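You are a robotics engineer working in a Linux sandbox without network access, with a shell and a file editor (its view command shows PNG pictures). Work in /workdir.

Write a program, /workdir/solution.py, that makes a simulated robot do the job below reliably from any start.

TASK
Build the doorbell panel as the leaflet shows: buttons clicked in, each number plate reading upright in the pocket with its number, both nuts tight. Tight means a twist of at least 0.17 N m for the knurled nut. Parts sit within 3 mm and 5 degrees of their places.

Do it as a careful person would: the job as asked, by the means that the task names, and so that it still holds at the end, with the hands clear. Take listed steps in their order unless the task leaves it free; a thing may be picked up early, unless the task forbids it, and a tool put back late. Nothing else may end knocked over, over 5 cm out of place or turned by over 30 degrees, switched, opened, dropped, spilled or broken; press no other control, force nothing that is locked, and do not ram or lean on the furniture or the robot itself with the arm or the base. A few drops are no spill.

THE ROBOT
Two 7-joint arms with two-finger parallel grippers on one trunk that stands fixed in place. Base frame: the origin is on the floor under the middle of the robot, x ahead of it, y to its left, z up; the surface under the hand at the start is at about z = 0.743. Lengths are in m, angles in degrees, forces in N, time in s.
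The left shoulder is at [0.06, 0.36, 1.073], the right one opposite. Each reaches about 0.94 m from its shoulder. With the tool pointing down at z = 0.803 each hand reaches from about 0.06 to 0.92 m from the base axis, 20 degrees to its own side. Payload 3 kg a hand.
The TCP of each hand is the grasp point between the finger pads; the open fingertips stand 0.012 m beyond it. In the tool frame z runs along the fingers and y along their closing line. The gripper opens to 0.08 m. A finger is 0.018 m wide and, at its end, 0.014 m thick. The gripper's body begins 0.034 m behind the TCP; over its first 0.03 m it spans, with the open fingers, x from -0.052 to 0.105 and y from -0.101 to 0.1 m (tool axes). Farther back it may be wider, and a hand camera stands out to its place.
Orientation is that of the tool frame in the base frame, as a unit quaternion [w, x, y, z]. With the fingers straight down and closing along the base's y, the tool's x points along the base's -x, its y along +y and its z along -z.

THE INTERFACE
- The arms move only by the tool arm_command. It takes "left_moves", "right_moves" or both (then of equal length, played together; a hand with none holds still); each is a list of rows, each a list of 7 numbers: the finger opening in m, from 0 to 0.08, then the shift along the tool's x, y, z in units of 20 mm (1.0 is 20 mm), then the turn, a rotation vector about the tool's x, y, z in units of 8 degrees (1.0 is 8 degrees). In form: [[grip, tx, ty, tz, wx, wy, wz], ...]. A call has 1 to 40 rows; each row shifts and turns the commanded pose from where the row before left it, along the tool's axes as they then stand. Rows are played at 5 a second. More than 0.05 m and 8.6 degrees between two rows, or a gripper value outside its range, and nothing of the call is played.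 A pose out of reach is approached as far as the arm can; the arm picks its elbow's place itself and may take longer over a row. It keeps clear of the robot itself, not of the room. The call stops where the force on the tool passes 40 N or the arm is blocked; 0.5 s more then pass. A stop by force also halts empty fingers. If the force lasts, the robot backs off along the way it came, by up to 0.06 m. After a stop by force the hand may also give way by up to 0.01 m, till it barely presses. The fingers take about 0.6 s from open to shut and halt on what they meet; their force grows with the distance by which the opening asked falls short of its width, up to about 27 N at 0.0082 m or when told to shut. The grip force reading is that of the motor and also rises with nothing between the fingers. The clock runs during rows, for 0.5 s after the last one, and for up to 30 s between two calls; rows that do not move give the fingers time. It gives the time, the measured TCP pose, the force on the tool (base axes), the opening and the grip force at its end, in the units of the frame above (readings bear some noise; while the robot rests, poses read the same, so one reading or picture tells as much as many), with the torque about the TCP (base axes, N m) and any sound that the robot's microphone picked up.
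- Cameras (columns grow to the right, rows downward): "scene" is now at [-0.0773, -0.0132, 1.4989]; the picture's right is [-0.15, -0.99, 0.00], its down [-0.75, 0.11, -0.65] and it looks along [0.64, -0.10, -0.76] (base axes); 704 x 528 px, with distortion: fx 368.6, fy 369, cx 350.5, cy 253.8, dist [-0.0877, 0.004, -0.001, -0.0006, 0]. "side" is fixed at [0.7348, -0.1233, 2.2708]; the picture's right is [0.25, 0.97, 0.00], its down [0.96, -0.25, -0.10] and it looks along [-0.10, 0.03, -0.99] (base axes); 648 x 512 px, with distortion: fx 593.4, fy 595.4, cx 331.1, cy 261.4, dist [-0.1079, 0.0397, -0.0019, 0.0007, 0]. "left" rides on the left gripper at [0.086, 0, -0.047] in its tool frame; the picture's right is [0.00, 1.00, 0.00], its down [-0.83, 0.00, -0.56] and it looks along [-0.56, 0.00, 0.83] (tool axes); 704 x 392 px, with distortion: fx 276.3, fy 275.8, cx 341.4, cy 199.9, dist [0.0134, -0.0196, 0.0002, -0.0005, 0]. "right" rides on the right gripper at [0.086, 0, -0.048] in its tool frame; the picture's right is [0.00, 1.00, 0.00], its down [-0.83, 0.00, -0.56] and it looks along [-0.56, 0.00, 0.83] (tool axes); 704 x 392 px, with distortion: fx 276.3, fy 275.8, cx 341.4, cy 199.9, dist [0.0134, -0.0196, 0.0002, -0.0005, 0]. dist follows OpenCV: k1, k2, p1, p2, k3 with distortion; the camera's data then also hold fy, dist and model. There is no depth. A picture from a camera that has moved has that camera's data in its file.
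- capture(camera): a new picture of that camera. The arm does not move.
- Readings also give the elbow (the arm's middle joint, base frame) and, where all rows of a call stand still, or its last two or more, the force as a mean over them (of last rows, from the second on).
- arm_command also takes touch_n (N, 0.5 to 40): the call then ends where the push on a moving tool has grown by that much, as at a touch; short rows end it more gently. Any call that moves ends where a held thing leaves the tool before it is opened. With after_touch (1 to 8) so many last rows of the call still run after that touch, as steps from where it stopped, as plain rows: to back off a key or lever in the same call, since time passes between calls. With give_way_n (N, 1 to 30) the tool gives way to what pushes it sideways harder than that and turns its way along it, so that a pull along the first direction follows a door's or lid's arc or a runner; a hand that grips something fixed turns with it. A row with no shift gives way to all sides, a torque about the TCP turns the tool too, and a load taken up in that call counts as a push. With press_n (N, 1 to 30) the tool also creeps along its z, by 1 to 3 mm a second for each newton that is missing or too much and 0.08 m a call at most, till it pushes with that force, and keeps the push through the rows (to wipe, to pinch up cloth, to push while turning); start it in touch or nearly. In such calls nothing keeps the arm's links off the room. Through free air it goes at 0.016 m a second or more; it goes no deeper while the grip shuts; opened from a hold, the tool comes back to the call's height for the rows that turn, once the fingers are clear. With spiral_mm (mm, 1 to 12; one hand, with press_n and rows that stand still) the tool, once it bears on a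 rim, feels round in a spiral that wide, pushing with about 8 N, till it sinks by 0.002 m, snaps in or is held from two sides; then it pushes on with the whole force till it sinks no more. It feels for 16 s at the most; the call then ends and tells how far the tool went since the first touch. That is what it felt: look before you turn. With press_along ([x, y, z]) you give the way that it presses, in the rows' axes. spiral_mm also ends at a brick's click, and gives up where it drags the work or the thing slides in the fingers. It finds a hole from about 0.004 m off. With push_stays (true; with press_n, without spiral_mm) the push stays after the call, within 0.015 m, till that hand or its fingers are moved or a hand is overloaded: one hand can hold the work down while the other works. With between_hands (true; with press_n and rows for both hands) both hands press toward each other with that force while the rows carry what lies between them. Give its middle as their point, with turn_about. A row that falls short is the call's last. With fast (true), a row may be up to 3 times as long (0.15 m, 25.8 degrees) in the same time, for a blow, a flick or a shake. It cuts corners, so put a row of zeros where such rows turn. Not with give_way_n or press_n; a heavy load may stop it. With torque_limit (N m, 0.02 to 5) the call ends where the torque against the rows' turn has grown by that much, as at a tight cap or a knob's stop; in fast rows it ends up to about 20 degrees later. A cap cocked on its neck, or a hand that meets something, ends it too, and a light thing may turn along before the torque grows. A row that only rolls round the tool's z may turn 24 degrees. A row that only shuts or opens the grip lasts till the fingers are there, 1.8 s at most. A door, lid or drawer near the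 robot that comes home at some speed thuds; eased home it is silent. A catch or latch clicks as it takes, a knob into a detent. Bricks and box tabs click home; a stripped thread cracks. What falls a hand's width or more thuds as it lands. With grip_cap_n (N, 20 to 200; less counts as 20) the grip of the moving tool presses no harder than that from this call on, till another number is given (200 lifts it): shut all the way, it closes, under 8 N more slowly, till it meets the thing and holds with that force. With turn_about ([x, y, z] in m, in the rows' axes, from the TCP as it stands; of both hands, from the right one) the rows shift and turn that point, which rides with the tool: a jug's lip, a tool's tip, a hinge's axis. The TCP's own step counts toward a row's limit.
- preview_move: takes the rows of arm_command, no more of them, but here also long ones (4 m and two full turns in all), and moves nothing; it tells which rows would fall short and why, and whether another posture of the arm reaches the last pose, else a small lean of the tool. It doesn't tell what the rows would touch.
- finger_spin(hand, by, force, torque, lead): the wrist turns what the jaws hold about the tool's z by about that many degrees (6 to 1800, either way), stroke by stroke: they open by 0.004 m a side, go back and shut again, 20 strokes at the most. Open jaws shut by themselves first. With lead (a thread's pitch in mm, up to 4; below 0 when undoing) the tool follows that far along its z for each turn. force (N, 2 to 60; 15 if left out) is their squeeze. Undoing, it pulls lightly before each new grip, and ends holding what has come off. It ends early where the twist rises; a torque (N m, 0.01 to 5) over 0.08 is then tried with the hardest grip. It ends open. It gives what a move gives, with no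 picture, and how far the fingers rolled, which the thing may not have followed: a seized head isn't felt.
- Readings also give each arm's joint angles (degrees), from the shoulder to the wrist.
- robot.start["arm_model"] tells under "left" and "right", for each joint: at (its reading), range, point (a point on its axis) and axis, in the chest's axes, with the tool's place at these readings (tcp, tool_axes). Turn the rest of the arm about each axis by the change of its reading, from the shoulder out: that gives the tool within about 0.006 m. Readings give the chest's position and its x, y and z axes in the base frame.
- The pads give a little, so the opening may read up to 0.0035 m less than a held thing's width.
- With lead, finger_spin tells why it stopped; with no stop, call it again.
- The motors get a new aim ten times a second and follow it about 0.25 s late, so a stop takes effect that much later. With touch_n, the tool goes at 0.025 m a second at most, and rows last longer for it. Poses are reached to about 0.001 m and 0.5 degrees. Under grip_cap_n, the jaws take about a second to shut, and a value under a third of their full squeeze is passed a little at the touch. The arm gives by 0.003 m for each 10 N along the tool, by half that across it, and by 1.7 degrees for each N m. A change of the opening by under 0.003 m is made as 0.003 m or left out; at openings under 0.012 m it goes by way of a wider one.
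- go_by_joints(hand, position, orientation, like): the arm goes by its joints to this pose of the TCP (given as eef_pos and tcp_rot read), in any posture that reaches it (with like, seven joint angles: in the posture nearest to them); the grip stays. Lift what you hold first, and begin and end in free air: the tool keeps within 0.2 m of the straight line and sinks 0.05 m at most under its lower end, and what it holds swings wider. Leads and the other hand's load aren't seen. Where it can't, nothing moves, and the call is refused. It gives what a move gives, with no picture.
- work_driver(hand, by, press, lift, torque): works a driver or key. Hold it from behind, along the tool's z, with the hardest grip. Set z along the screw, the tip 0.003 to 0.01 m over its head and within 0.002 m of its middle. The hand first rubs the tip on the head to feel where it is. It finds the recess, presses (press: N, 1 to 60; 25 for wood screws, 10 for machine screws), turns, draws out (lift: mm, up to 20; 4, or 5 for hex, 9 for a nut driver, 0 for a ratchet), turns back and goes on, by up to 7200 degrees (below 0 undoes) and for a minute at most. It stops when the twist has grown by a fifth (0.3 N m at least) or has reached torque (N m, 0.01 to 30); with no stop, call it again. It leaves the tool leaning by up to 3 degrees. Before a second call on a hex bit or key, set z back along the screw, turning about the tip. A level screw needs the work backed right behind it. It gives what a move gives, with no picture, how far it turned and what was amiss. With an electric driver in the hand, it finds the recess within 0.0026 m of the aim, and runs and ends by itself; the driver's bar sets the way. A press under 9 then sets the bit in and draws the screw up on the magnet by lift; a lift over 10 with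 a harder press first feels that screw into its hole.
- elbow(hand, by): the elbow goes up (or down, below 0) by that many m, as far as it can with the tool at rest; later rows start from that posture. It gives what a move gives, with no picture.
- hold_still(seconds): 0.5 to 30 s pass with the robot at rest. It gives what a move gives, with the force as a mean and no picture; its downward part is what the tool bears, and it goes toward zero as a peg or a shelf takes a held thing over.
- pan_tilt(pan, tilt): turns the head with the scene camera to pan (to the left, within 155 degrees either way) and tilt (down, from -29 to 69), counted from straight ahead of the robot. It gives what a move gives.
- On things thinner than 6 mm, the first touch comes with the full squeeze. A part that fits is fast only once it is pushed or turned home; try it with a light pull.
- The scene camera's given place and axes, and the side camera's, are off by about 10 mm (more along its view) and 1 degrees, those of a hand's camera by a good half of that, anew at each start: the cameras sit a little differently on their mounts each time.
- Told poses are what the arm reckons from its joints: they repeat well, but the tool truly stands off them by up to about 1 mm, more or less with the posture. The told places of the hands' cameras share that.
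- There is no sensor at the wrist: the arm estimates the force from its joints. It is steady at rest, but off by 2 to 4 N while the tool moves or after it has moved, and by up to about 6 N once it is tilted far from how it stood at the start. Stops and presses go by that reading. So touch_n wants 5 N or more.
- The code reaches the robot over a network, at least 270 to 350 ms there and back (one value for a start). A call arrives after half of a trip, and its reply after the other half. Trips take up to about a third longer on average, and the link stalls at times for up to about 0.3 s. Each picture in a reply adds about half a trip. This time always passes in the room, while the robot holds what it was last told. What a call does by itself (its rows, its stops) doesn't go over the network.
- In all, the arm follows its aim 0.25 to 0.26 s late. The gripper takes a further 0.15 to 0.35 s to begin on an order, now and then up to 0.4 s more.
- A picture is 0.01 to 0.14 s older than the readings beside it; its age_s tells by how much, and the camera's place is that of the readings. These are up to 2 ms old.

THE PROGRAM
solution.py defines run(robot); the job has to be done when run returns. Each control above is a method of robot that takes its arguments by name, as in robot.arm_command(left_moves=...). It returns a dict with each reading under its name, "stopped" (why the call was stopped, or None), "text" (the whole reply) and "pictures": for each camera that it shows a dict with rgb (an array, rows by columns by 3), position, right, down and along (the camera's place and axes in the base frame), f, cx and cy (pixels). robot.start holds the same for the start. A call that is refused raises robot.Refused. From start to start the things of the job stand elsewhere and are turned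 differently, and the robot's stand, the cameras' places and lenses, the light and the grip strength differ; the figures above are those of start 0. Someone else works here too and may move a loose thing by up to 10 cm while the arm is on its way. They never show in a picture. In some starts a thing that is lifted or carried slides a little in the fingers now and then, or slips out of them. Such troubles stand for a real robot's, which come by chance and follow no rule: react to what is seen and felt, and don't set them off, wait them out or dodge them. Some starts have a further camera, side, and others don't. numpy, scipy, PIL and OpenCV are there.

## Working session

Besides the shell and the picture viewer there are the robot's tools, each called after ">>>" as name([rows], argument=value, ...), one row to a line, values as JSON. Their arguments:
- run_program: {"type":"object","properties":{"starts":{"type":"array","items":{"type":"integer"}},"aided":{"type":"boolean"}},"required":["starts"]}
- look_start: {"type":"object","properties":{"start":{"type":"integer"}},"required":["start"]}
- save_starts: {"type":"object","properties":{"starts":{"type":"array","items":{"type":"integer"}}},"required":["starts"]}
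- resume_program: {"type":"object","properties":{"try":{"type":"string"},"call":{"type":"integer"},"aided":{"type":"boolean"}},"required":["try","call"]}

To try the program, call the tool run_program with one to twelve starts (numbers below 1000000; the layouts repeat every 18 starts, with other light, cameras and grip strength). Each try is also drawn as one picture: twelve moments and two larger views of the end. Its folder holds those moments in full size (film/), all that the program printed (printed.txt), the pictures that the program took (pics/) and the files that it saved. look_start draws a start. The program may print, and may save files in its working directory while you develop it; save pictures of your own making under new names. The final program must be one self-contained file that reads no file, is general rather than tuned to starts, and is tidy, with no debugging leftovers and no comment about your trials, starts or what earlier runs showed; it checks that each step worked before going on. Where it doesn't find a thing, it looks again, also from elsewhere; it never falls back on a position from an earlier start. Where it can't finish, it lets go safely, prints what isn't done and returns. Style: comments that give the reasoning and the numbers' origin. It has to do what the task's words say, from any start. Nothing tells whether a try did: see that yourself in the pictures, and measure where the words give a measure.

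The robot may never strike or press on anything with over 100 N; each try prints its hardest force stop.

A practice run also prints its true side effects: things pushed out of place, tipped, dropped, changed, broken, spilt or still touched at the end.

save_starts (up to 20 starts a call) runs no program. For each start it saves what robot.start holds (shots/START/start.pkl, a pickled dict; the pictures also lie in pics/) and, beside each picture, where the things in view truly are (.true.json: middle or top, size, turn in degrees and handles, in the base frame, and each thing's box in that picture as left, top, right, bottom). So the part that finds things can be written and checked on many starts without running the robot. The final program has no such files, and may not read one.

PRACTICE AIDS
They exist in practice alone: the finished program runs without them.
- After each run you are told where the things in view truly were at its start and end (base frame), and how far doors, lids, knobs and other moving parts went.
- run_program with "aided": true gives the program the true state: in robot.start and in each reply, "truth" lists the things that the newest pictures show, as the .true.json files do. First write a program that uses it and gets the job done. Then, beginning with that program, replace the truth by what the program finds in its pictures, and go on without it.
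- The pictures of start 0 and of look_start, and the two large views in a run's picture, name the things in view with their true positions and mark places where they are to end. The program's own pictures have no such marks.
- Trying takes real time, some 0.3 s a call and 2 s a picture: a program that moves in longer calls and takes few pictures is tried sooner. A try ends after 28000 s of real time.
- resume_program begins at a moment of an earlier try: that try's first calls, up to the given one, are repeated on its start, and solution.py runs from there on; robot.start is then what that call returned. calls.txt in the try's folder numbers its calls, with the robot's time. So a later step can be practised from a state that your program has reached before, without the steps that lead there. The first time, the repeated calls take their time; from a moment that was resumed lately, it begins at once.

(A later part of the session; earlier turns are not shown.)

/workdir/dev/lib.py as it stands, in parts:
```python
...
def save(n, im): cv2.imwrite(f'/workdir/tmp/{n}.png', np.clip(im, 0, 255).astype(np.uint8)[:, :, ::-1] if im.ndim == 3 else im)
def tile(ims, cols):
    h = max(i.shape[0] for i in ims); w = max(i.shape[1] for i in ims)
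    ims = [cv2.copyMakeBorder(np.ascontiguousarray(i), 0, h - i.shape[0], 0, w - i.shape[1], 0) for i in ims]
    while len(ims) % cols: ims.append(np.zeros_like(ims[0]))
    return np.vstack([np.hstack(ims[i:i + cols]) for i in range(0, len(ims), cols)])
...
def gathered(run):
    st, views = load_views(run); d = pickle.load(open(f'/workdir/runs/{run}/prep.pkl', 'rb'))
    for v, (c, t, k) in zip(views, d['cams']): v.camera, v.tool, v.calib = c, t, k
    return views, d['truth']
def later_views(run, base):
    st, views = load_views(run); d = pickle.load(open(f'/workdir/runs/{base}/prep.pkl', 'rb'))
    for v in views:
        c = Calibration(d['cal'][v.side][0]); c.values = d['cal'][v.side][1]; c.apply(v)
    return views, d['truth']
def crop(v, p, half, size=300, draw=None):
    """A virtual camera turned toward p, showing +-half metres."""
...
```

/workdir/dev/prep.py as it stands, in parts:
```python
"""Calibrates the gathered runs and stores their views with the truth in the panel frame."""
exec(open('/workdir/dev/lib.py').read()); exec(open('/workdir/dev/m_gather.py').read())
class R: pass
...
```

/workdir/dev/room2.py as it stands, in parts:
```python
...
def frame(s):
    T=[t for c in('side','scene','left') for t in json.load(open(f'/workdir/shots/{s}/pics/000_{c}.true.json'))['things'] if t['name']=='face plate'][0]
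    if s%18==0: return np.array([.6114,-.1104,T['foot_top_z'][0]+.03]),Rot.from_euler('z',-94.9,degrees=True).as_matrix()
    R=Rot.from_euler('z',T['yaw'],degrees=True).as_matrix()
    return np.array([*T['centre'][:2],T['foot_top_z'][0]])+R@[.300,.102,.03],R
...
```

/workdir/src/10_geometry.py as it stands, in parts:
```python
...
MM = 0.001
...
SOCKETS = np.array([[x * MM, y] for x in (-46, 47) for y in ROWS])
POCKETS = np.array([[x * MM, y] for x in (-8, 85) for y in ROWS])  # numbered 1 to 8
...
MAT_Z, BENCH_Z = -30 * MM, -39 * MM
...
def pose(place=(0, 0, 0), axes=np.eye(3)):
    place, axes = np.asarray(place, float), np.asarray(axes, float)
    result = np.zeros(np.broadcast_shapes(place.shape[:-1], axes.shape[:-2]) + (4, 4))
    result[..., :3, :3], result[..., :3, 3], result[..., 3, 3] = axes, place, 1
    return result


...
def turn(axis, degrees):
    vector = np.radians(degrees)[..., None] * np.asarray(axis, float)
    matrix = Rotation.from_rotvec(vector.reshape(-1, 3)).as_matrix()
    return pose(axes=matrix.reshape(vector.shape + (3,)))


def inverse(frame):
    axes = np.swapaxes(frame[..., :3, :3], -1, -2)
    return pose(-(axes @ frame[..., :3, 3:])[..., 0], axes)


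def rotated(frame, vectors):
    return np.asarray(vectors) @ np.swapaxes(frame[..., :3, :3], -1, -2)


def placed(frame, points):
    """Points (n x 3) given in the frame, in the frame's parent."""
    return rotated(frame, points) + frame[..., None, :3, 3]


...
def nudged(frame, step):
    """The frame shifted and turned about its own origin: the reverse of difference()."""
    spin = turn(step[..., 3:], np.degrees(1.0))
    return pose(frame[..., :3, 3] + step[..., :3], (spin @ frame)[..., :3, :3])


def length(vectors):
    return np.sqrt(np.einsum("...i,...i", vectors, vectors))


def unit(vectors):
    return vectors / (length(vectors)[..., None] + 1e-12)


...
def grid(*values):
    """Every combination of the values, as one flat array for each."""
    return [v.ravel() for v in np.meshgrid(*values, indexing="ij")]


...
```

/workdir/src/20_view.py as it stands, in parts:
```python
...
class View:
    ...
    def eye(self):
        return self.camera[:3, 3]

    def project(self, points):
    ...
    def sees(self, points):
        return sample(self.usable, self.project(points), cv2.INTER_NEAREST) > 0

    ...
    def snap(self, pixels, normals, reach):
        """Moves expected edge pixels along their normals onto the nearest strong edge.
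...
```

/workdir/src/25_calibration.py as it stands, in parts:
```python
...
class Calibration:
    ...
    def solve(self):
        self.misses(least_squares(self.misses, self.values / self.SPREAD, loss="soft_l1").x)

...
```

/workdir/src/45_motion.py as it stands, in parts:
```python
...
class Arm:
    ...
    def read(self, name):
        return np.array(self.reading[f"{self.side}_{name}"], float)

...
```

View /workdir/tmp/a.png

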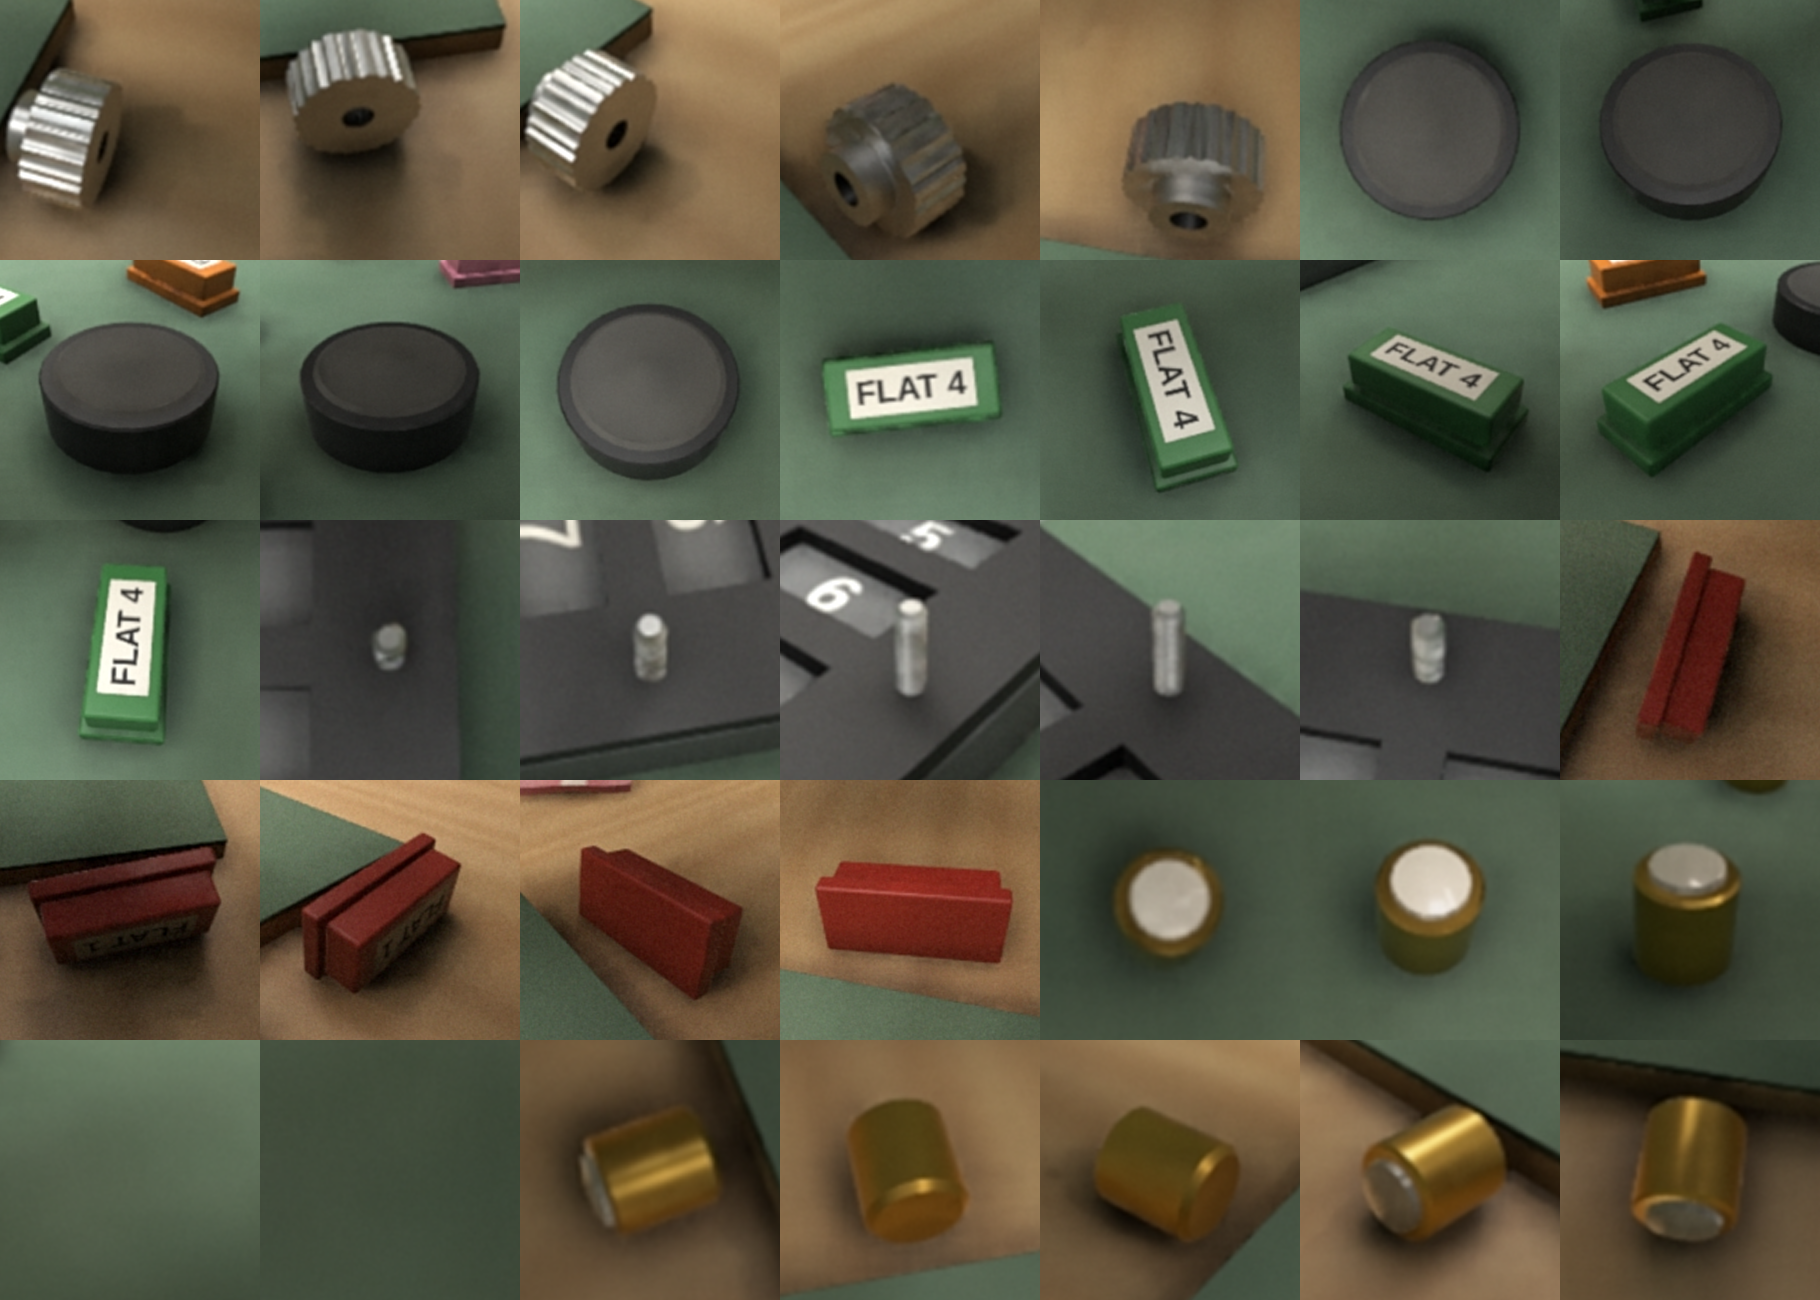

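View /workdir/tmp/b.png

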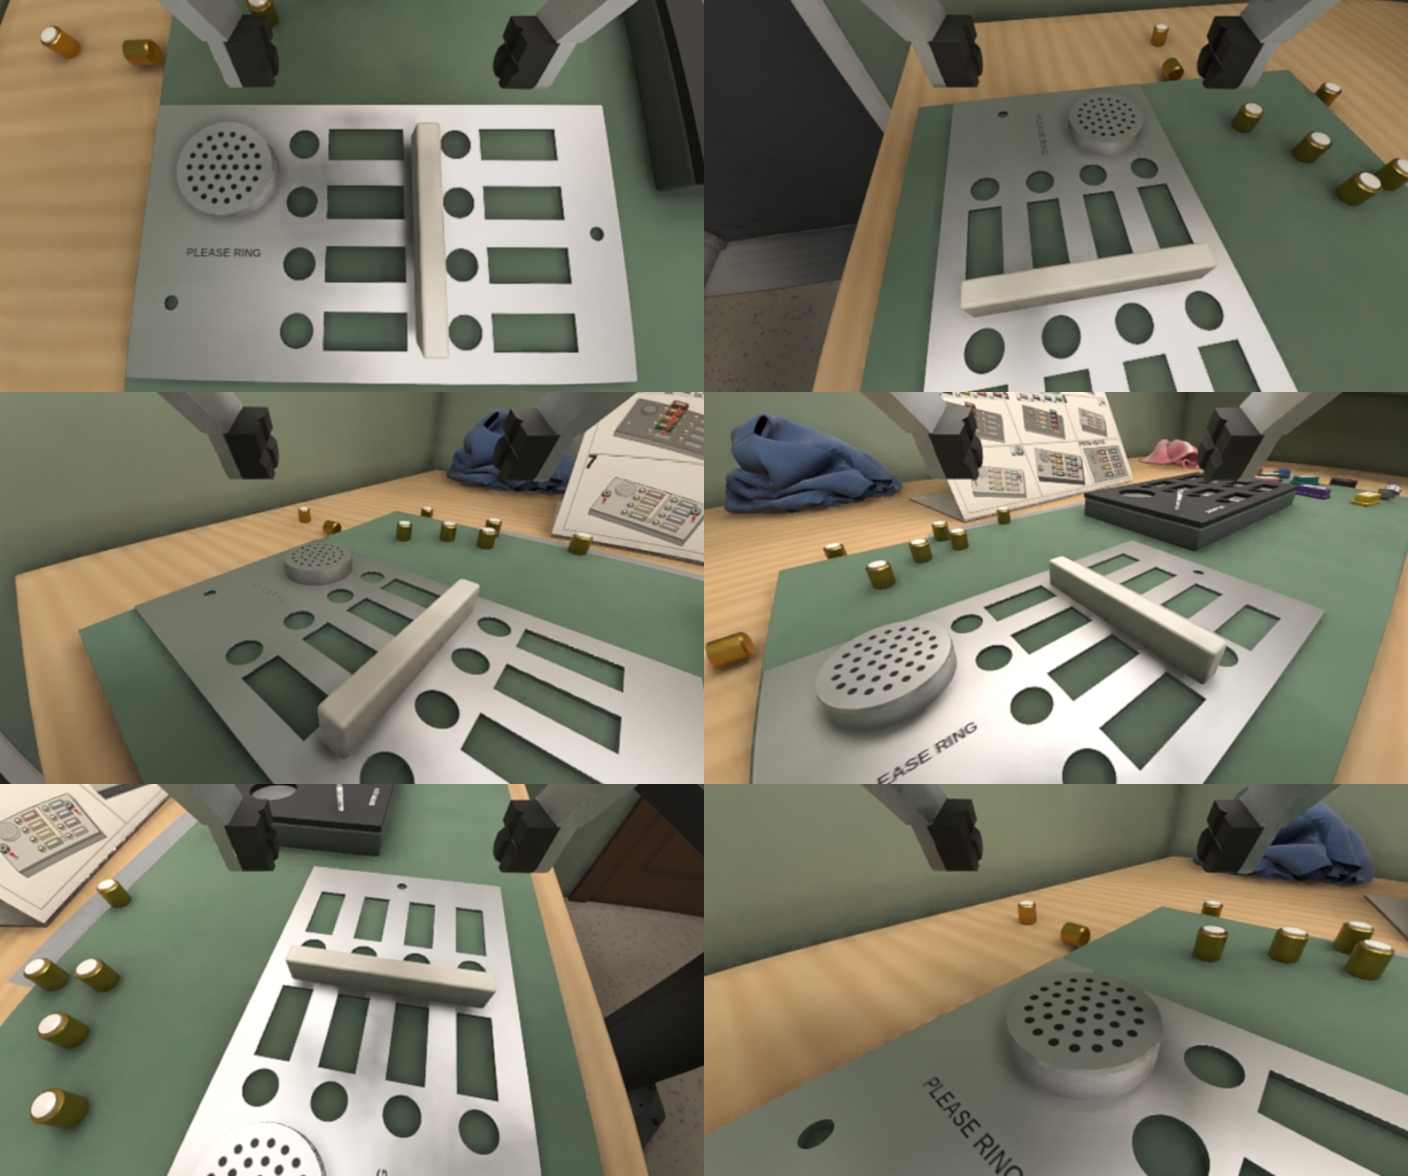

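```bash
cd /workdir && cat > src/30_shapes.py <<'E'
# ======================================================================================
# The parts' shapes
# ======================================================================================

class Prism:
    """An upright cylinder (radius) or box (two half widths) of a part. Sizes are in mm.

    One without height is a mark on a face. Trust is less for rounded or mirroring edges,
    which don't show quite where they are.
    """

    def __init__(self, half, bottom, top, material, centre=(0, 0), trust=1.0):
        self.half, self.centre = np.atleast_1d(half) * MM, np.array([*centre, 0]) * MM
        self.bottom, self.top = bottom * MM, top * MM
        self.material, self.trust = material, trust
        self.round, self.flat = len(self.half) == 1, bottom == top

    def distance(self, points):
        across = (points - self.centre)[..., :2]
        across = length(across)[..., None] if self.round else np.abs(across)
        along = np.maximum(self.bottom - points[..., 2:], points[..., 2:] - self.top)
        excess = np.concatenate([across - self.half, along], -1)
        deepest = np.maximum(np.maximum(excess[..., 0], excess[..., 1]), excess[..., -1])
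        return length(np.maximum(excess, 0)) + np.minimum(deepest, 0)

    def corners(self, sides):
        if self.round:
            return self.centre + self.half * turn(Z, np.arange(sides) * 360 / sides)[:, :3, 0]
        return self.centre + np.array([[1, -1, 0], [1, 1, 0], [-1, 1, 0], [-1, -1, 0]]) * [*self.half, 0]

    def edges(self, spacing):
        """Rows of: point, tangent, the normals of the two faces, sharpness, trust."""
        rows = []

        def line(a, b, one, other, sharp):
            count = max(1, round(length(b - a) / spacing))
            for share in (np.arange(count) + 0.5) / count:
                rows.append([*(a + share * (b - a)), *unit(b - a), *one, *other, sharp, self.trust])

        sides = max(16, round(6.3 * self.half[0] / spacing))
        ring = self.corners(sides)
        if self.round:  # the middles of the polygon's sides are to lie on the circle
            ring = self.centre + (ring - self.centre) / np.cos(np.pi / sides)
        ends = [(self.top, np.sign(self.top))] if self.flat else [(self.top, 1), (self.bottom, -1)]
        for (a, b), (z, up) in itertools.product(zip(ring, np.roll(ring, -1, 0)), ends):
            line(a + z * Z, b + z * Z, up * Z, up * Z if self.flat else unit(np.cross(b - a, Z)), True)
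        if not self.flat:
            ring = self.corners(48)
            normals = unit(np.cross(ring - np.roll(ring, 1, 0), Z))
            for corner, one, other in zip(ring, normals, np.roll(normals, -1, 0)):
                line(corner + self.bottom * Z, corner + self.top * Z, one, other, not self.round)
        return np.array(rows)


class Shape:
    """A kind of part. Its origin is the middle of its outline and height, z points up."""

    def __init__(self, name, height, prisms, spacing, rests):
        self.name, self.height, self.prisms = name, height * MM, prisms
        self.solids = [prism for prism in prisms if not prism.flat]
        self.round = all(prism.round for prism in prisms)
        self.rests = np.array(rests)  # the ways in which it can lie on a level top
        self.edges = np.concatenate([prism.edges(spacing * MM) for prism in prisms])
        self.hull = np.concatenate([solid.corners(16) + z * Z for solid in self.solids
                                    for z in (solid.bottom, solid.top)])
        self.radius = length(self.hull).max()
        self.skin, self.normals, self.materials = self.cover(1.6 * spacing * MM)
        self._shown = {}

    def distance(self, points):
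        return np.min([solid.distance(points) for solid in self.solids], 0)

    def cover(self, spacing):
        """Evenly spread points on the surface, their normals and their materials."""
        ticks = np.arange(-self.radius, self.radius, spacing)
        # A skew lattice meets all faces alike.
        points = rotated(turn(unit(np.array([1, 2, 3])), 50), np.stack(grid(ticks, ticks, ticks), 1))
        points = points[np.abs(self.distance(points)) < spacing / 2]
        normals = unit(np.stack([self.distance(points + 1e-5 * axis) - self.distance(points)
                                 for axis in (X, Y, Z)], 1))
        points = points - self.distance(points)[:, None] * normals
        materials = np.full(len(points), self.prisms[0].material, object)
        for prism in self.prisms:
            materials[prism.distance(points) < 0.3 * MM] = prism.material
        return points, normals, materials

    def unhidden(self, points, eye):
        """Which of the points on the part the part itself doesn't hide from the eye."""
        way = np.geomspace(0.7 * MM, 50 * MM, 14)[:, None, None] * unit(eye - points)
        return self.distance(points + way).min(0) > -0.05 * MM

    def visible_edges(self, eye):
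        """Points, tangents and trust of the edges that show from the eye (part's frame)."""
        sight = unit(eye - self.edges[:, :3])
        one, other = (np.sum(sight * self.edges[:, i:i + 3], 1) > 0 for i in (6, 9))
        edges = self.edges[np.where(self.edges[:, 12] > 0, one | other, one ^ other)]
        edges = edges[self.unhidden(edges[:, :3], eye)]
        return edges[:, :3], edges[:, 3:6], edges[:, 13]

    def shown(self, eyes):
        """For each eye (part's frame), the area with which each point of the skin shows."""
        sights = unit(eyes)
        cells, which = np.unique(np.round(4 * sights), axis=0, return_inverse=True)
        for cell in map(tuple, cells):
            if cell not in self._shown:
                far = 0.15 * unit(np.array(cell))
                self._shown[cell] = self.unhidden(self.skin + 0.7 * MM * self.normals, far)
        table = np.array([self._shown[cell] for cell in map(tuple, cells)])
        return np.maximum(sights @ self.normals.T, 0) * table[which.ravel()] * (4 / len(self.skin))


E
cat > src/32_fit.py <<'E'
def edge_matches(shape, frame, view, reach):
    """The part's visible edge points, the pixels they snap to, their normals and weights."""
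    points, tangents, trust = shape.visible_edges(placed(inverse(frame), view.eye[None])[0])
    seen = view.sees(placed(frame, points))
    pixels, normals = view.across(placed(frame, points[seen]), rotated(frame, tangents[seen]))
    pixels, contrast = view.snap(pixels, normals, reach)
    return points[seen], pixels, normals, trust[seen] * np.clip(contrast / 0.08 - 0.15, 0, 1)


def refine(shape, frame, views, spread, reaches=(4, 2.5, 1.5, 1.5)):
    """Moves the part's edges onto the pictures' edges.

    The spread says how far it may shift (m) and turn (degrees) along each of the views' axes.
    """
    spread = np.r_[spread[:3], np.radians(spread[3:])]
    scaled = np.zeros(6)
    for reach in reaches:
        current = nudged(frame, scaled * spread)
        probes = nudged(current, 1e-5 * np.eye(6))
        misses, slopes, weights = [], [], []
        for view in views:
            points, pixels, normals, weight = edge_matches(shape, current, view, reach)
            miss = np.sum((view.project(placed(current, points)) - pixels) * normals, -1)
            probed = np.sum((view.project(placed(probes, points)) - pixels) * normals, -1)
            misses.append(miss)
            slopes.append((probed - miss).T / 1e-5 * spread)
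            weights.append(weight)
        misses, slopes, weights = (np.concatenate(each) for each in (misses, slopes, weights))
        step = np.zeros(6)
        for tolerance in (reach, reach / 2, reach / 3, reach / 3):  # stray edges count ever less
            weighted = slopes.T * (weights / (1 + ((misses + slopes @ step) / tolerance) ** 2))
            step = -np.linalg.solve(weighted @ slopes + np.eye(6), weighted @ misses + scaled)
        scaled += step
    return nudged(frame, scaled * spread)


E
cat > dev/t_dims.py <<'E'
exec(open('/workdir/dev/lib.py').read())
v6,t6=later_views('012_start6','011_start6'); v3,t3=later_views('012_start3','011_start3')
Shape.cover=lambda s,x:(0,0,0)
def plate(p): return Shape('p',16,[Prism(p[0:2],-8,p[2],0),Prism(p[3:5],p[2],p[5],0),Prism(p[6:8],p[8],p[8],0)],2.5,[])
def button(p): return Shape('b',19,[Prism(p[0],p[1],p[2],0),Prism(p[3],p[4],p[4],0)],2,[])
def nut(p): return Shape('n',18,[Prism(p[0],p[1],9,0),Prism(p[2],p[3],p[1],0),Prism(p[4],9,9,0),Prism(p[4],p[3],p[3],0)],2,[])
def speaker(p): return Shape('s',16,[Prism(p[0],p[1],p[2],0)],3,[])
def stud(p): return Shape('s',16,[Prism(p[0],0,p[1],0)],1.5,[])
def face(p):
    z=p[0]
    return Shape('f',24,[Prism(p[1:3],z,z,0),Prism(p[3:5],z,p[5],0,(p[6],0)),Prism(p[7],p[8],p[8],0,p[9:11])]+[Prism(p[11:13],z,z,0,c/MM) for c in POCKETS]+[Prism(p[13],z,z,0,c/MM) for c in SOCKETS]+[Prism(p[14],z,z,0,p[15:17]),Prism(p[14],z,z,0,p[17:19])],6,[])
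ims=[]
def fit(make,p,frame,views,spread,half,reaches=(5,3,2,2,1.5,1.5),pre=None):
    p=np.array(p,float); spread=np.array(spread,float); f0=frame
    for it,reach in enumerate(reaches):
        S=make(p); frame=refine(S,frame,views,spread,(reach,)*2 if it or not pre else pre)
        A=[];b=[];w=[]
        for v in views:
            pts,px,n,wt=edge_matches(S,frame,v,reach); idx=[np.argmin(length(S.edges[:,:3]-q)) for q in pts]
            m=lambda F,P:np.sum((v.project(placed(F,P))-px)*n,-1); m0=m(frame,pts)
            cols=[(m(frame,make(p+1e-5*e).edges[idx,:3])-m0)/1e-5 for e in np.eye(len(p))]+list((m(nudged(frame,1e-6*np.eye(6)),pts)-m0)/1e-6*np.r_[spread[:3],np.radians(spread[3:])][:,None])
            A.append(np.array(cols).T);b.append(m0);w.append(wt)
        A,b,w=map(np.concatenate,(A,b,w)); x=np.zeros(A.shape[1])
        for tol in(reach,reach/2,reach/3):
            W=A.T*(w/(1+((b+A@x)/tol)**2)); x=-np.linalg.solve(W@A+np.eye(len(x))*.3,W@b)
        p+=x[:len(p)]; frame=nudged(frame,x[len(p):]*np.r_[spread[:3],np.radians(spread[3:])])
    print(make.__name__,p.round(2),'res %.2f'%np.median(abs(b+A@x)),(frame[:3,3]*1000).round(2),frame[:3,2])
    S=make(p)
    for v in views[:5]: ims.append(crop(v,frame[:3,3],half,240,[(placed(frame,S.visible_edges(placed(inverse(frame),v.eye[None])[0])[0]),(255,0,255))]))
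flat=[.005,.005,1e-6,1e-3,1e-3,10]; free=[.005]*3+[15]*3
at=lambda t,z:pose([*t[1][:2],z])@turn(Z,t[2])
fit(plate,[24,11,-4,22,9,8,16,7,8.1],at(t6[4],MAT_Z+.008),v6[10:15],flat,.033)
fit(speaker,[23,-8,7],at(t6[0],MAT_Z+.008),v6[5:10],flat,.033); del ims[-5:]
fit(button,[8,-8.5,6.5,6,8.5],at(t3[11],MAT_Z+.0095),v3[5:8],flat,.017)
fit(nut,[12,-3,6,-9,3],pose([.4335,.098,-.027])@turn(Z,0)@turn(Y,90),v6[0:5],free,.022,pre=(14,12,10,8,6,5,5))
fit(stud,[3,20],pose([.126,0,0]),v6[15:20],flat,.025); del ims[-4:]
fit(stud,[3,20],pose([-.12,-.038,0]),v3[25:30],flat,.025); del ims[-4:]
fit(face,[2,140,80,6,62,24,27,27,14,-88,38,23.5,10.5,9.5,4.5,-120,-38,126,0],at(t3[9],MAT_Z),v3[15:25],flat,.17); del ims[-5:]
save('a',tile(ims,5))
E
python3 dev/t_dims.py
```

```text
plate [23.51 10.43 -3.46 21.51  8.61  8.09 15.97  5.98  8.63] res 0.38 [230.26 -89.48 -22.  ] [0. 0. 1.]
speaker [22.99 -6.84  7.69] res 0.39 [300.23 -88.21 -22.  ] [-0. -0.  1.]Traceback (most recent call last):
  File "/workdir/dev/t_dims.py", line 34, in <module>
    fit(button,[8,-8.5,6.5,6,8.5],at(t3[11],MAT_Z+.0095),v3[5:8],flat,.017)
    ~~~^^^^^^^^^^^^^^^^^^^^^^^^^^^^^^^^^^^^^^^^^^^^^^^^^^^^^^^^^^^^^^^^^^^^
  File "/workdir/dev/t_dims.py", line 21, in fit
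    cols=[(m(frame,make(p+1e-5*e).edges[idx,:3])-m0)/1e-5 for e in np.eye(len(p))]+list((m(nudged(frame,1e-6*np.eye(6)),pts)-m0)/1e-6*np.r_[spread[:3],np.radians(spread[3:])][:,None])
                   ~~~~~~~~~~~~~~~~~~~~^^^^^^^^
IndexError: index 434 is out of bounds for axis 0 with size 405
```

View /workdir/tmp/a.png

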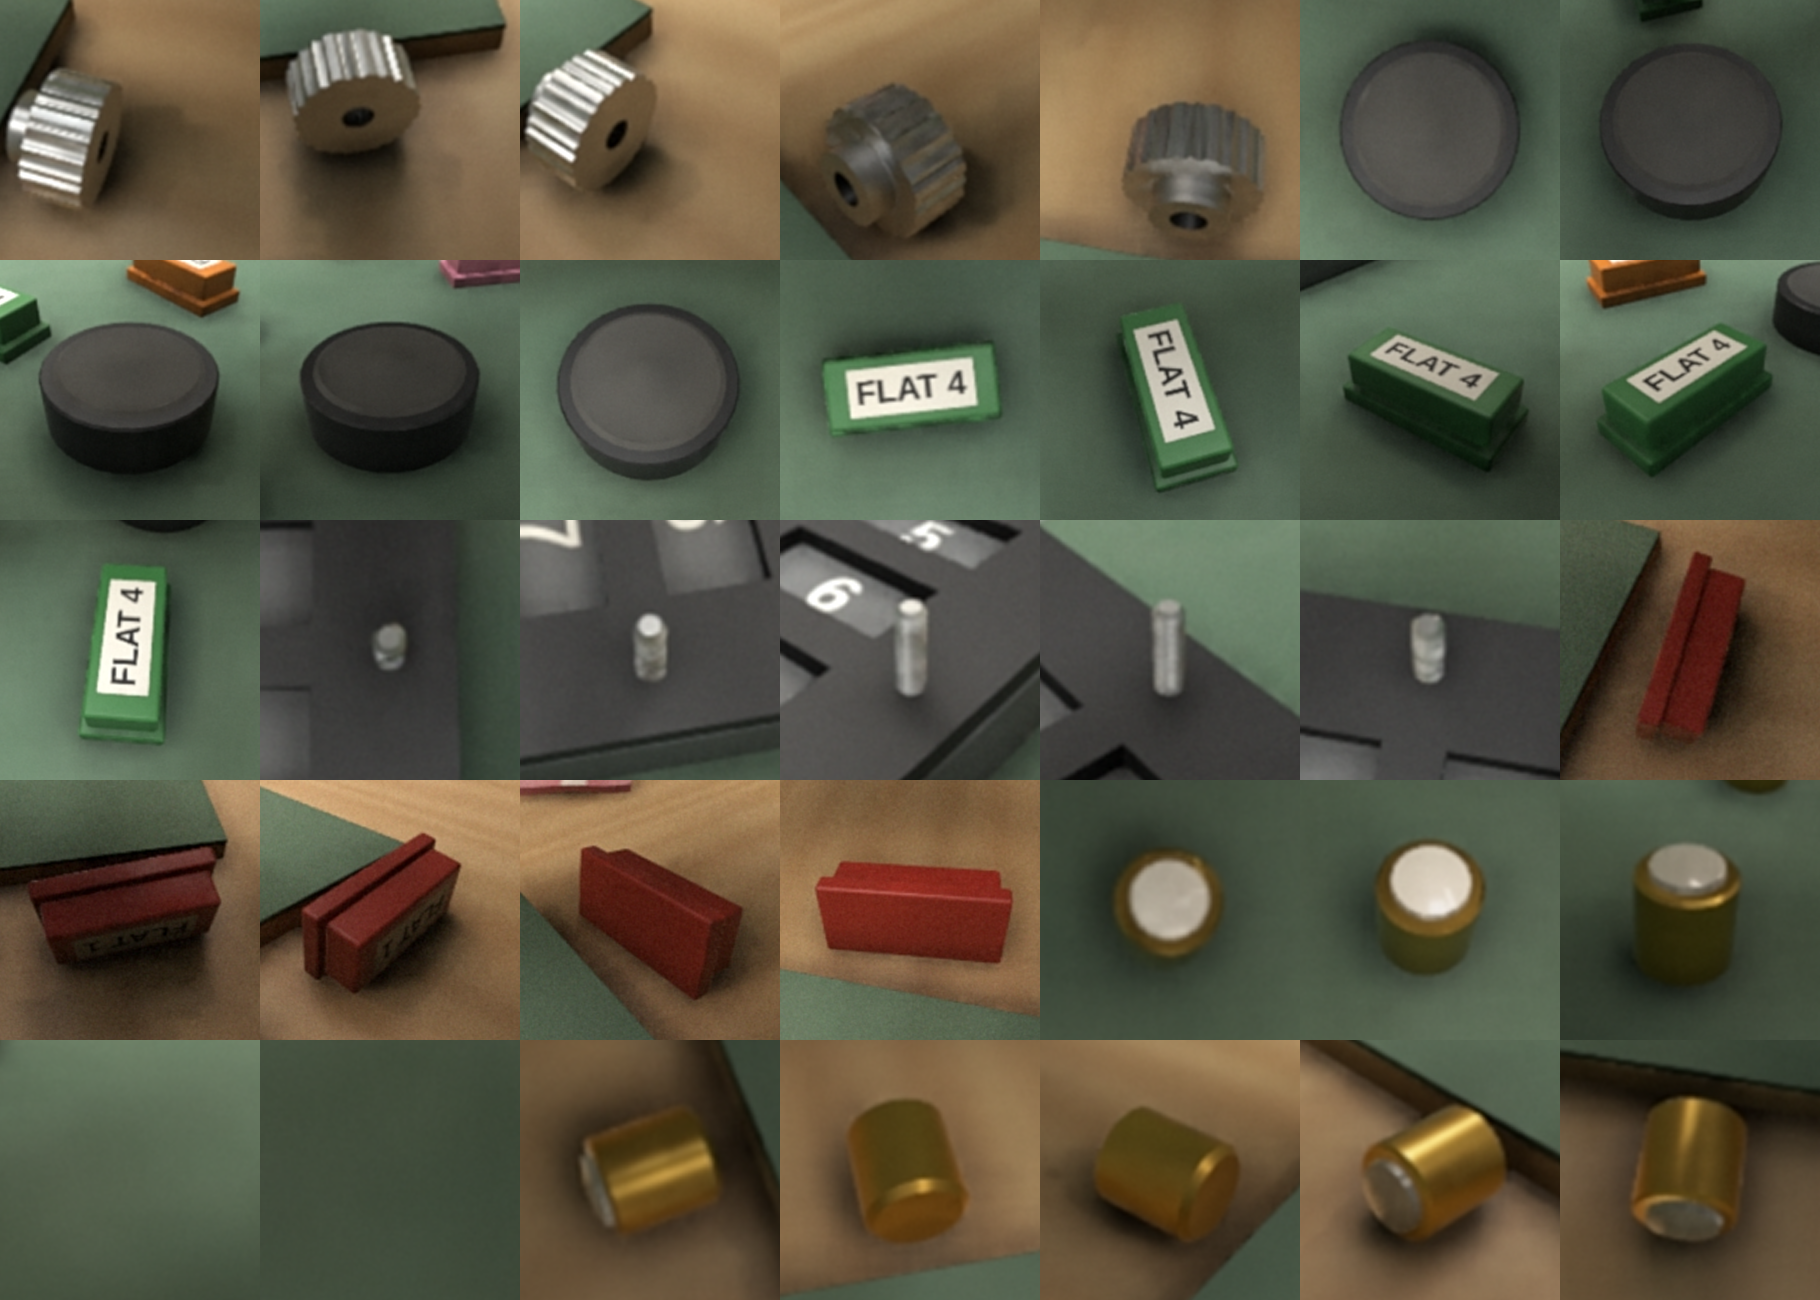

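```bash
cd /workdir && sed -i 's/    p=np.array(p,float); spread/    p=np.array(p,float)*1.003; spread/' dev/t_dims.py && python3 dev/t_dims.py
```

```text
plate [23.54 10.4  -3.51 21.51  8.61  8.09 15.98  5.98  8.63] res 0.39 [230.27 -89.48 -22.  ] [0. 0. 1.]
speaker [22.97 -6.86  7.72] res 0.40 [300.24 -88.23 -22.  ] [-0. -0.  1.]
button [ 7.9  -9.15  6.6   5.64  8.38] res 0.25 [-322.15    4.18  -20.5 ] [ 0. -0.  1.]
nut [12.44 -3.04  5.12 -9.2   2.19] res 1.30 [435.4   96.67 -24.3 ] [0.992 0.053 0.113]
stud [ 2.27 19.76] res 0.53 [126.13   0.9    0.  ] [0. 0. 1.]
stud [ 2.75 18.7 ] res 0.50 [-118.01  -40.63   -0.  ] [-0.  0.  1.]
face [   2.54  140.28   80.06    6.17   59.7    22.77   26.18   26.94   15.12  -88.26   35.86   23.25   10.3     9.45    4.2  -118.32  -40.3   126.2    -0.06] res 0.36 [-306.35 -106.8   -30.  ] [-0.  0.  1.]
```

View /workdir/tmp/a.png

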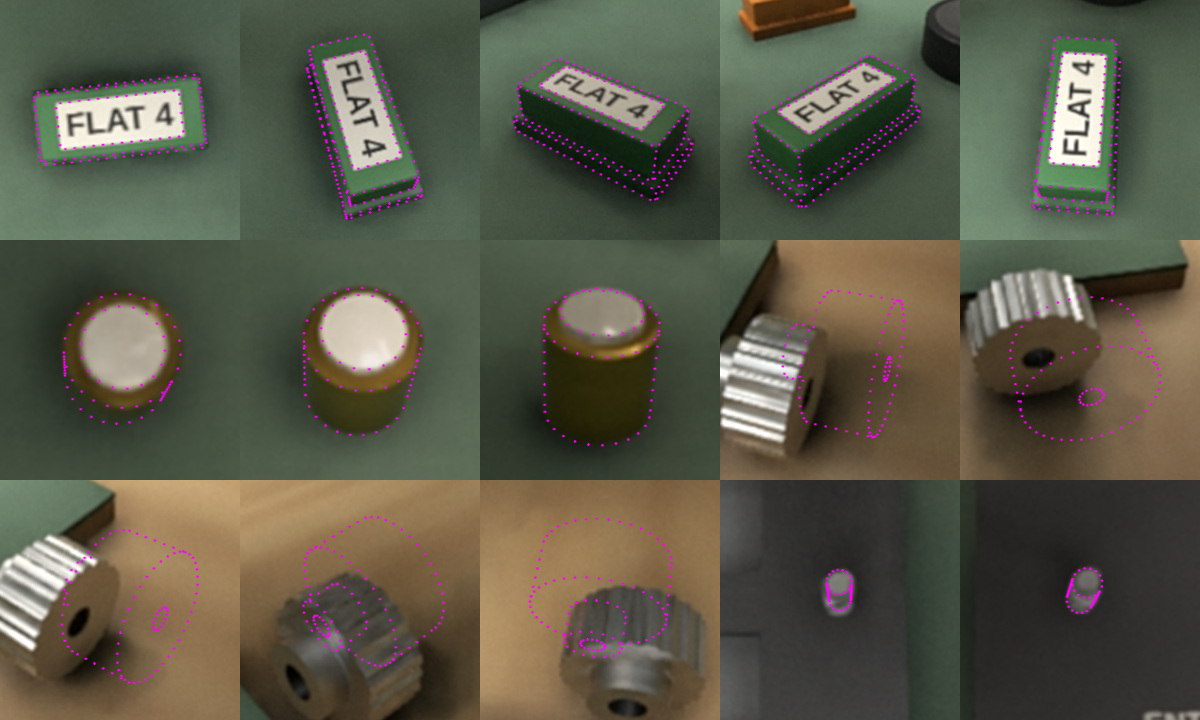

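```bash
cd /workdir && sed -i '/^fit(/d; /^save(/d' dev/t_dims.py && cat > dev/t_dims2.py <<'E'
exec(open('/workdir/dev/t_dims.py').read())
fit(nut,[12,-3,6,-9,3],pose([.4245,.093,-.0265])@turn(Z,0)@turn(Y,95),v6[0:5],free,.022,pre=(10,8,6,5,5,4))
fit(stud,[3,20],pose([.126,0,0]),v6[15:20],[1e-4]*3+[.01]*3,.025,reaches=(2,2,2,2)); del ims[-5:-3]; del ims[-1:]
fit(stud,[3,20],pose([-.118,-.040,0]),v3[25:30],[1e-4]*3+[.01]*3,.025,reaches=(2,2,2,2)); del ims[-5:-3]
g,t=gathered('011_start4'); c=[v for v in g if v.calib and v.side=='right']
def well(p): return Shape('s',16,[Prism(p[0],1e-3,1e-3,0)],3,[])
fit(well,[23.6],pose([-.088,.037,0]),c,flat,.03); del ims[-5:]
save('a',tile(ims,5))
E
python3 dev/t_dims2.py
```

```text
nut [12.3  -1.99  7.01 -6.94  3.35] res 0.36 [422.81  88.78 -26.54] [ 0.999  0.052 -0.007]
stud [ 2.79 18.65] res 0.32 [126.01   0.3    0.59] [0. 0. 1.]
stud [ 2.76 18.58] res 0.49 [-117.99  -40.63    0.09] [0. 0. 1.]Traceback (most recent call last):
  File "/workdir/dev/t_dims2.py", line 7, in <module>
    fit(well,[23.6],pose([-.088,.037,0]),c,flat,.03); del ims[-5:]
    ~~~^^^^^^^^^^^^^^^^^^^^^^^^^^^^^^^^^^^^^^^^^^^^^
  File "<string>", line 16, in fit
  File "/workdir/dev/t_dims2.py", line 6, in well
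    def well(p): return Shape('s',16,[Prism(p[0],1e-3,1e-3,0)],3,[])
                        ~~~~~^^^^^^^^^^^^^^^^^^^^^^^^^^^^^^^^^^^^^^^
  File "/workdir/src/30_shapes.py", line 64, in __init__
    self.hull = np.concatenate([solid.corners(16) + z * Z for solid in self.solids
                ~~~~~~~~~~~~~~^^^^^^^^^^^^^^^^^^^^^^^^^^^^^^^^^^^^^^^^^^^^^^^^^^^^
                                for z in (solid.bottom, solid.top)])
                                ^^^^^^^^^^^^^^^^^^^^^^^^^^^^^^^^^^^^
ValueError: need at least one array to concatenate
```

View /workdir/tmp/a.png

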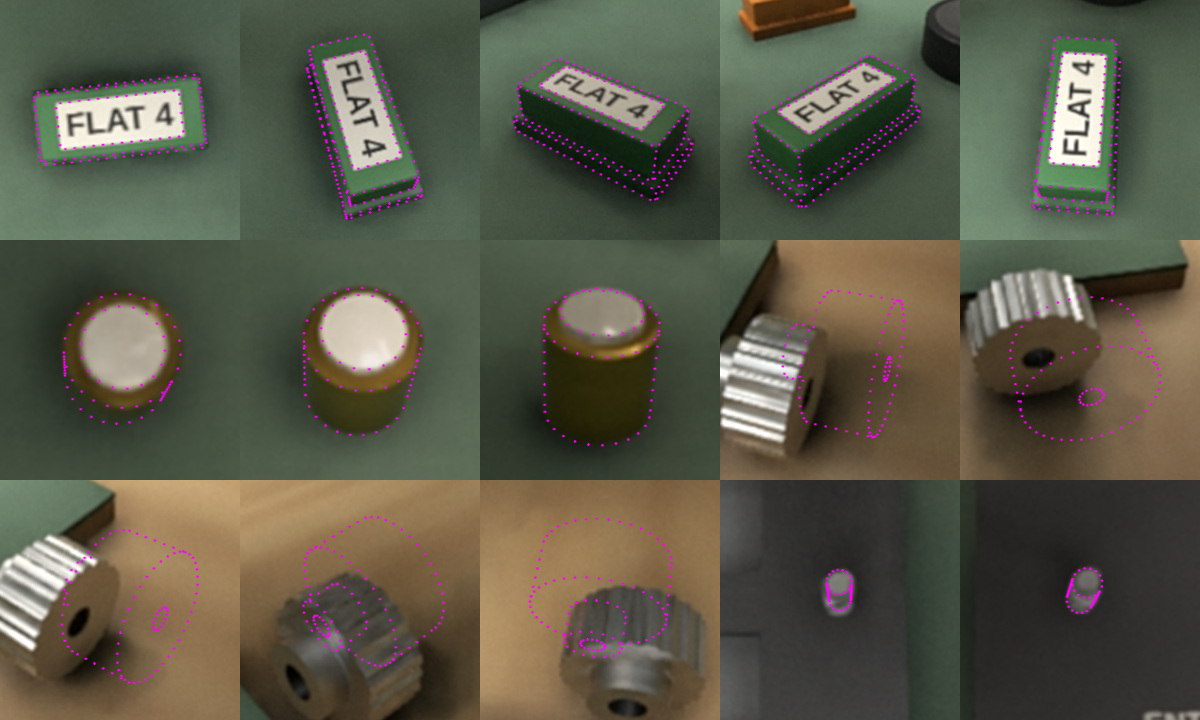

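```bash
cd /workdir && cat > dev/t_dims2.py <<'E'
exec(open('/workdir/dev/t_dims.py').read())
base=lambda:Prism(1,-30,-29,0,trust=0)
def well(p): return Shape('s',16,[base(),Prism(p[0],1e-3,1e-3,0)],3,[])
def sockets(p): return Shape('s',16,[base()]+[Prism(p[0],1e-3,1e-3,0,c/MM) for c in SOCKETS],3,[])
def dots(p): return Shape('s',16,[base()]+[Prism(p[0],1e-3,1e-3,0,c/MM) for c in SOCKETS],3,[])
def pockets(p): return Shape('s',16,[base()]+[Prism(p[:2],1e-3,1e-3,0,c/MM) for c in POCKETS],5,[])
for run in('011_start4','011_start7','011_start11'):
    g,t=gathered(run); c=[v for v in g if v.calib]
    fit(well,[23.6],pose([-.088,.036,0]),c,flat,.03,(3,2,2))
    fit(dots,[4.5],pose([0,0,-.0055]),c,[.005]*3+[.01]*3,.03,(3,2,2))
    fit(pockets,[24.6,11.6],pose(),c,flat,.03,(2,2))
    fit(stud,[3,19],pose([.126,0,0]),c,flat,.025,reaches=(2,2,2))
    fit(stud,[3,19],pose([-.118,-.040,0]),c,flat,.025,reaches=(2,2,2))
E
python3 dev/t_dims2.py
```

```text
well [23.59] res 0.31 [-88.05  36.04   0.  ] [ 0. -0.  1.]
dots [3.91] res 0.23 [-0.   -0.   -5.75] [-0. -0.  1.]
pockets [24.61 11.59] res 0.33 [-0.02 -0.02  0.  ] [-0. -0.  1.]
stud [ 2.55 19.1 ] res 0.57 [125.83  -0.14   0.  ] [-0. -0.  1.]
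stud [ 2.26 19.82] res 0.48 [-117.87  -40.24    0.  ] [-0.  0.  1.]
well [23.58] res 0.35 [-88.04  36.05  -0.  ] [ 0. -0.  1.]
dots [3.92] res 0.24 [-0.    0.   -5.78] [-0. -0.  1.]
pockets [24.62 11.59] res 0.35 [0.   0.01 0.  ] [-0. -0.  1.]
stud [ 2.49 19.42] res 0.47 [125.79  -0.03   0.  ] [-0.  0.  1.]
stud [ 2.22 20.41] res 0.42 [-117.64  -40.18    0.  ] [-0.  0.  1.]
well [23.59] res 0.37 [-87.96  36.06   0.  ] [ 0. -0.  1.]
dots [3.89] res 0.25 [ 0.    0.04 -5.75] [0. 0. 1.]
pockets [24.63 11.57] res 0.37 [0.   0.08 0.  ] [-0.  0.  1.]
stud [ 2.33 19.95] res 0.60 [125.91  -0.17   0.  ] [0. 0. 1.]
stud [ 2.3  20.25] res 0.50 [-117.89  -40.24   -0.  ] [-0.  0.  1.]
```

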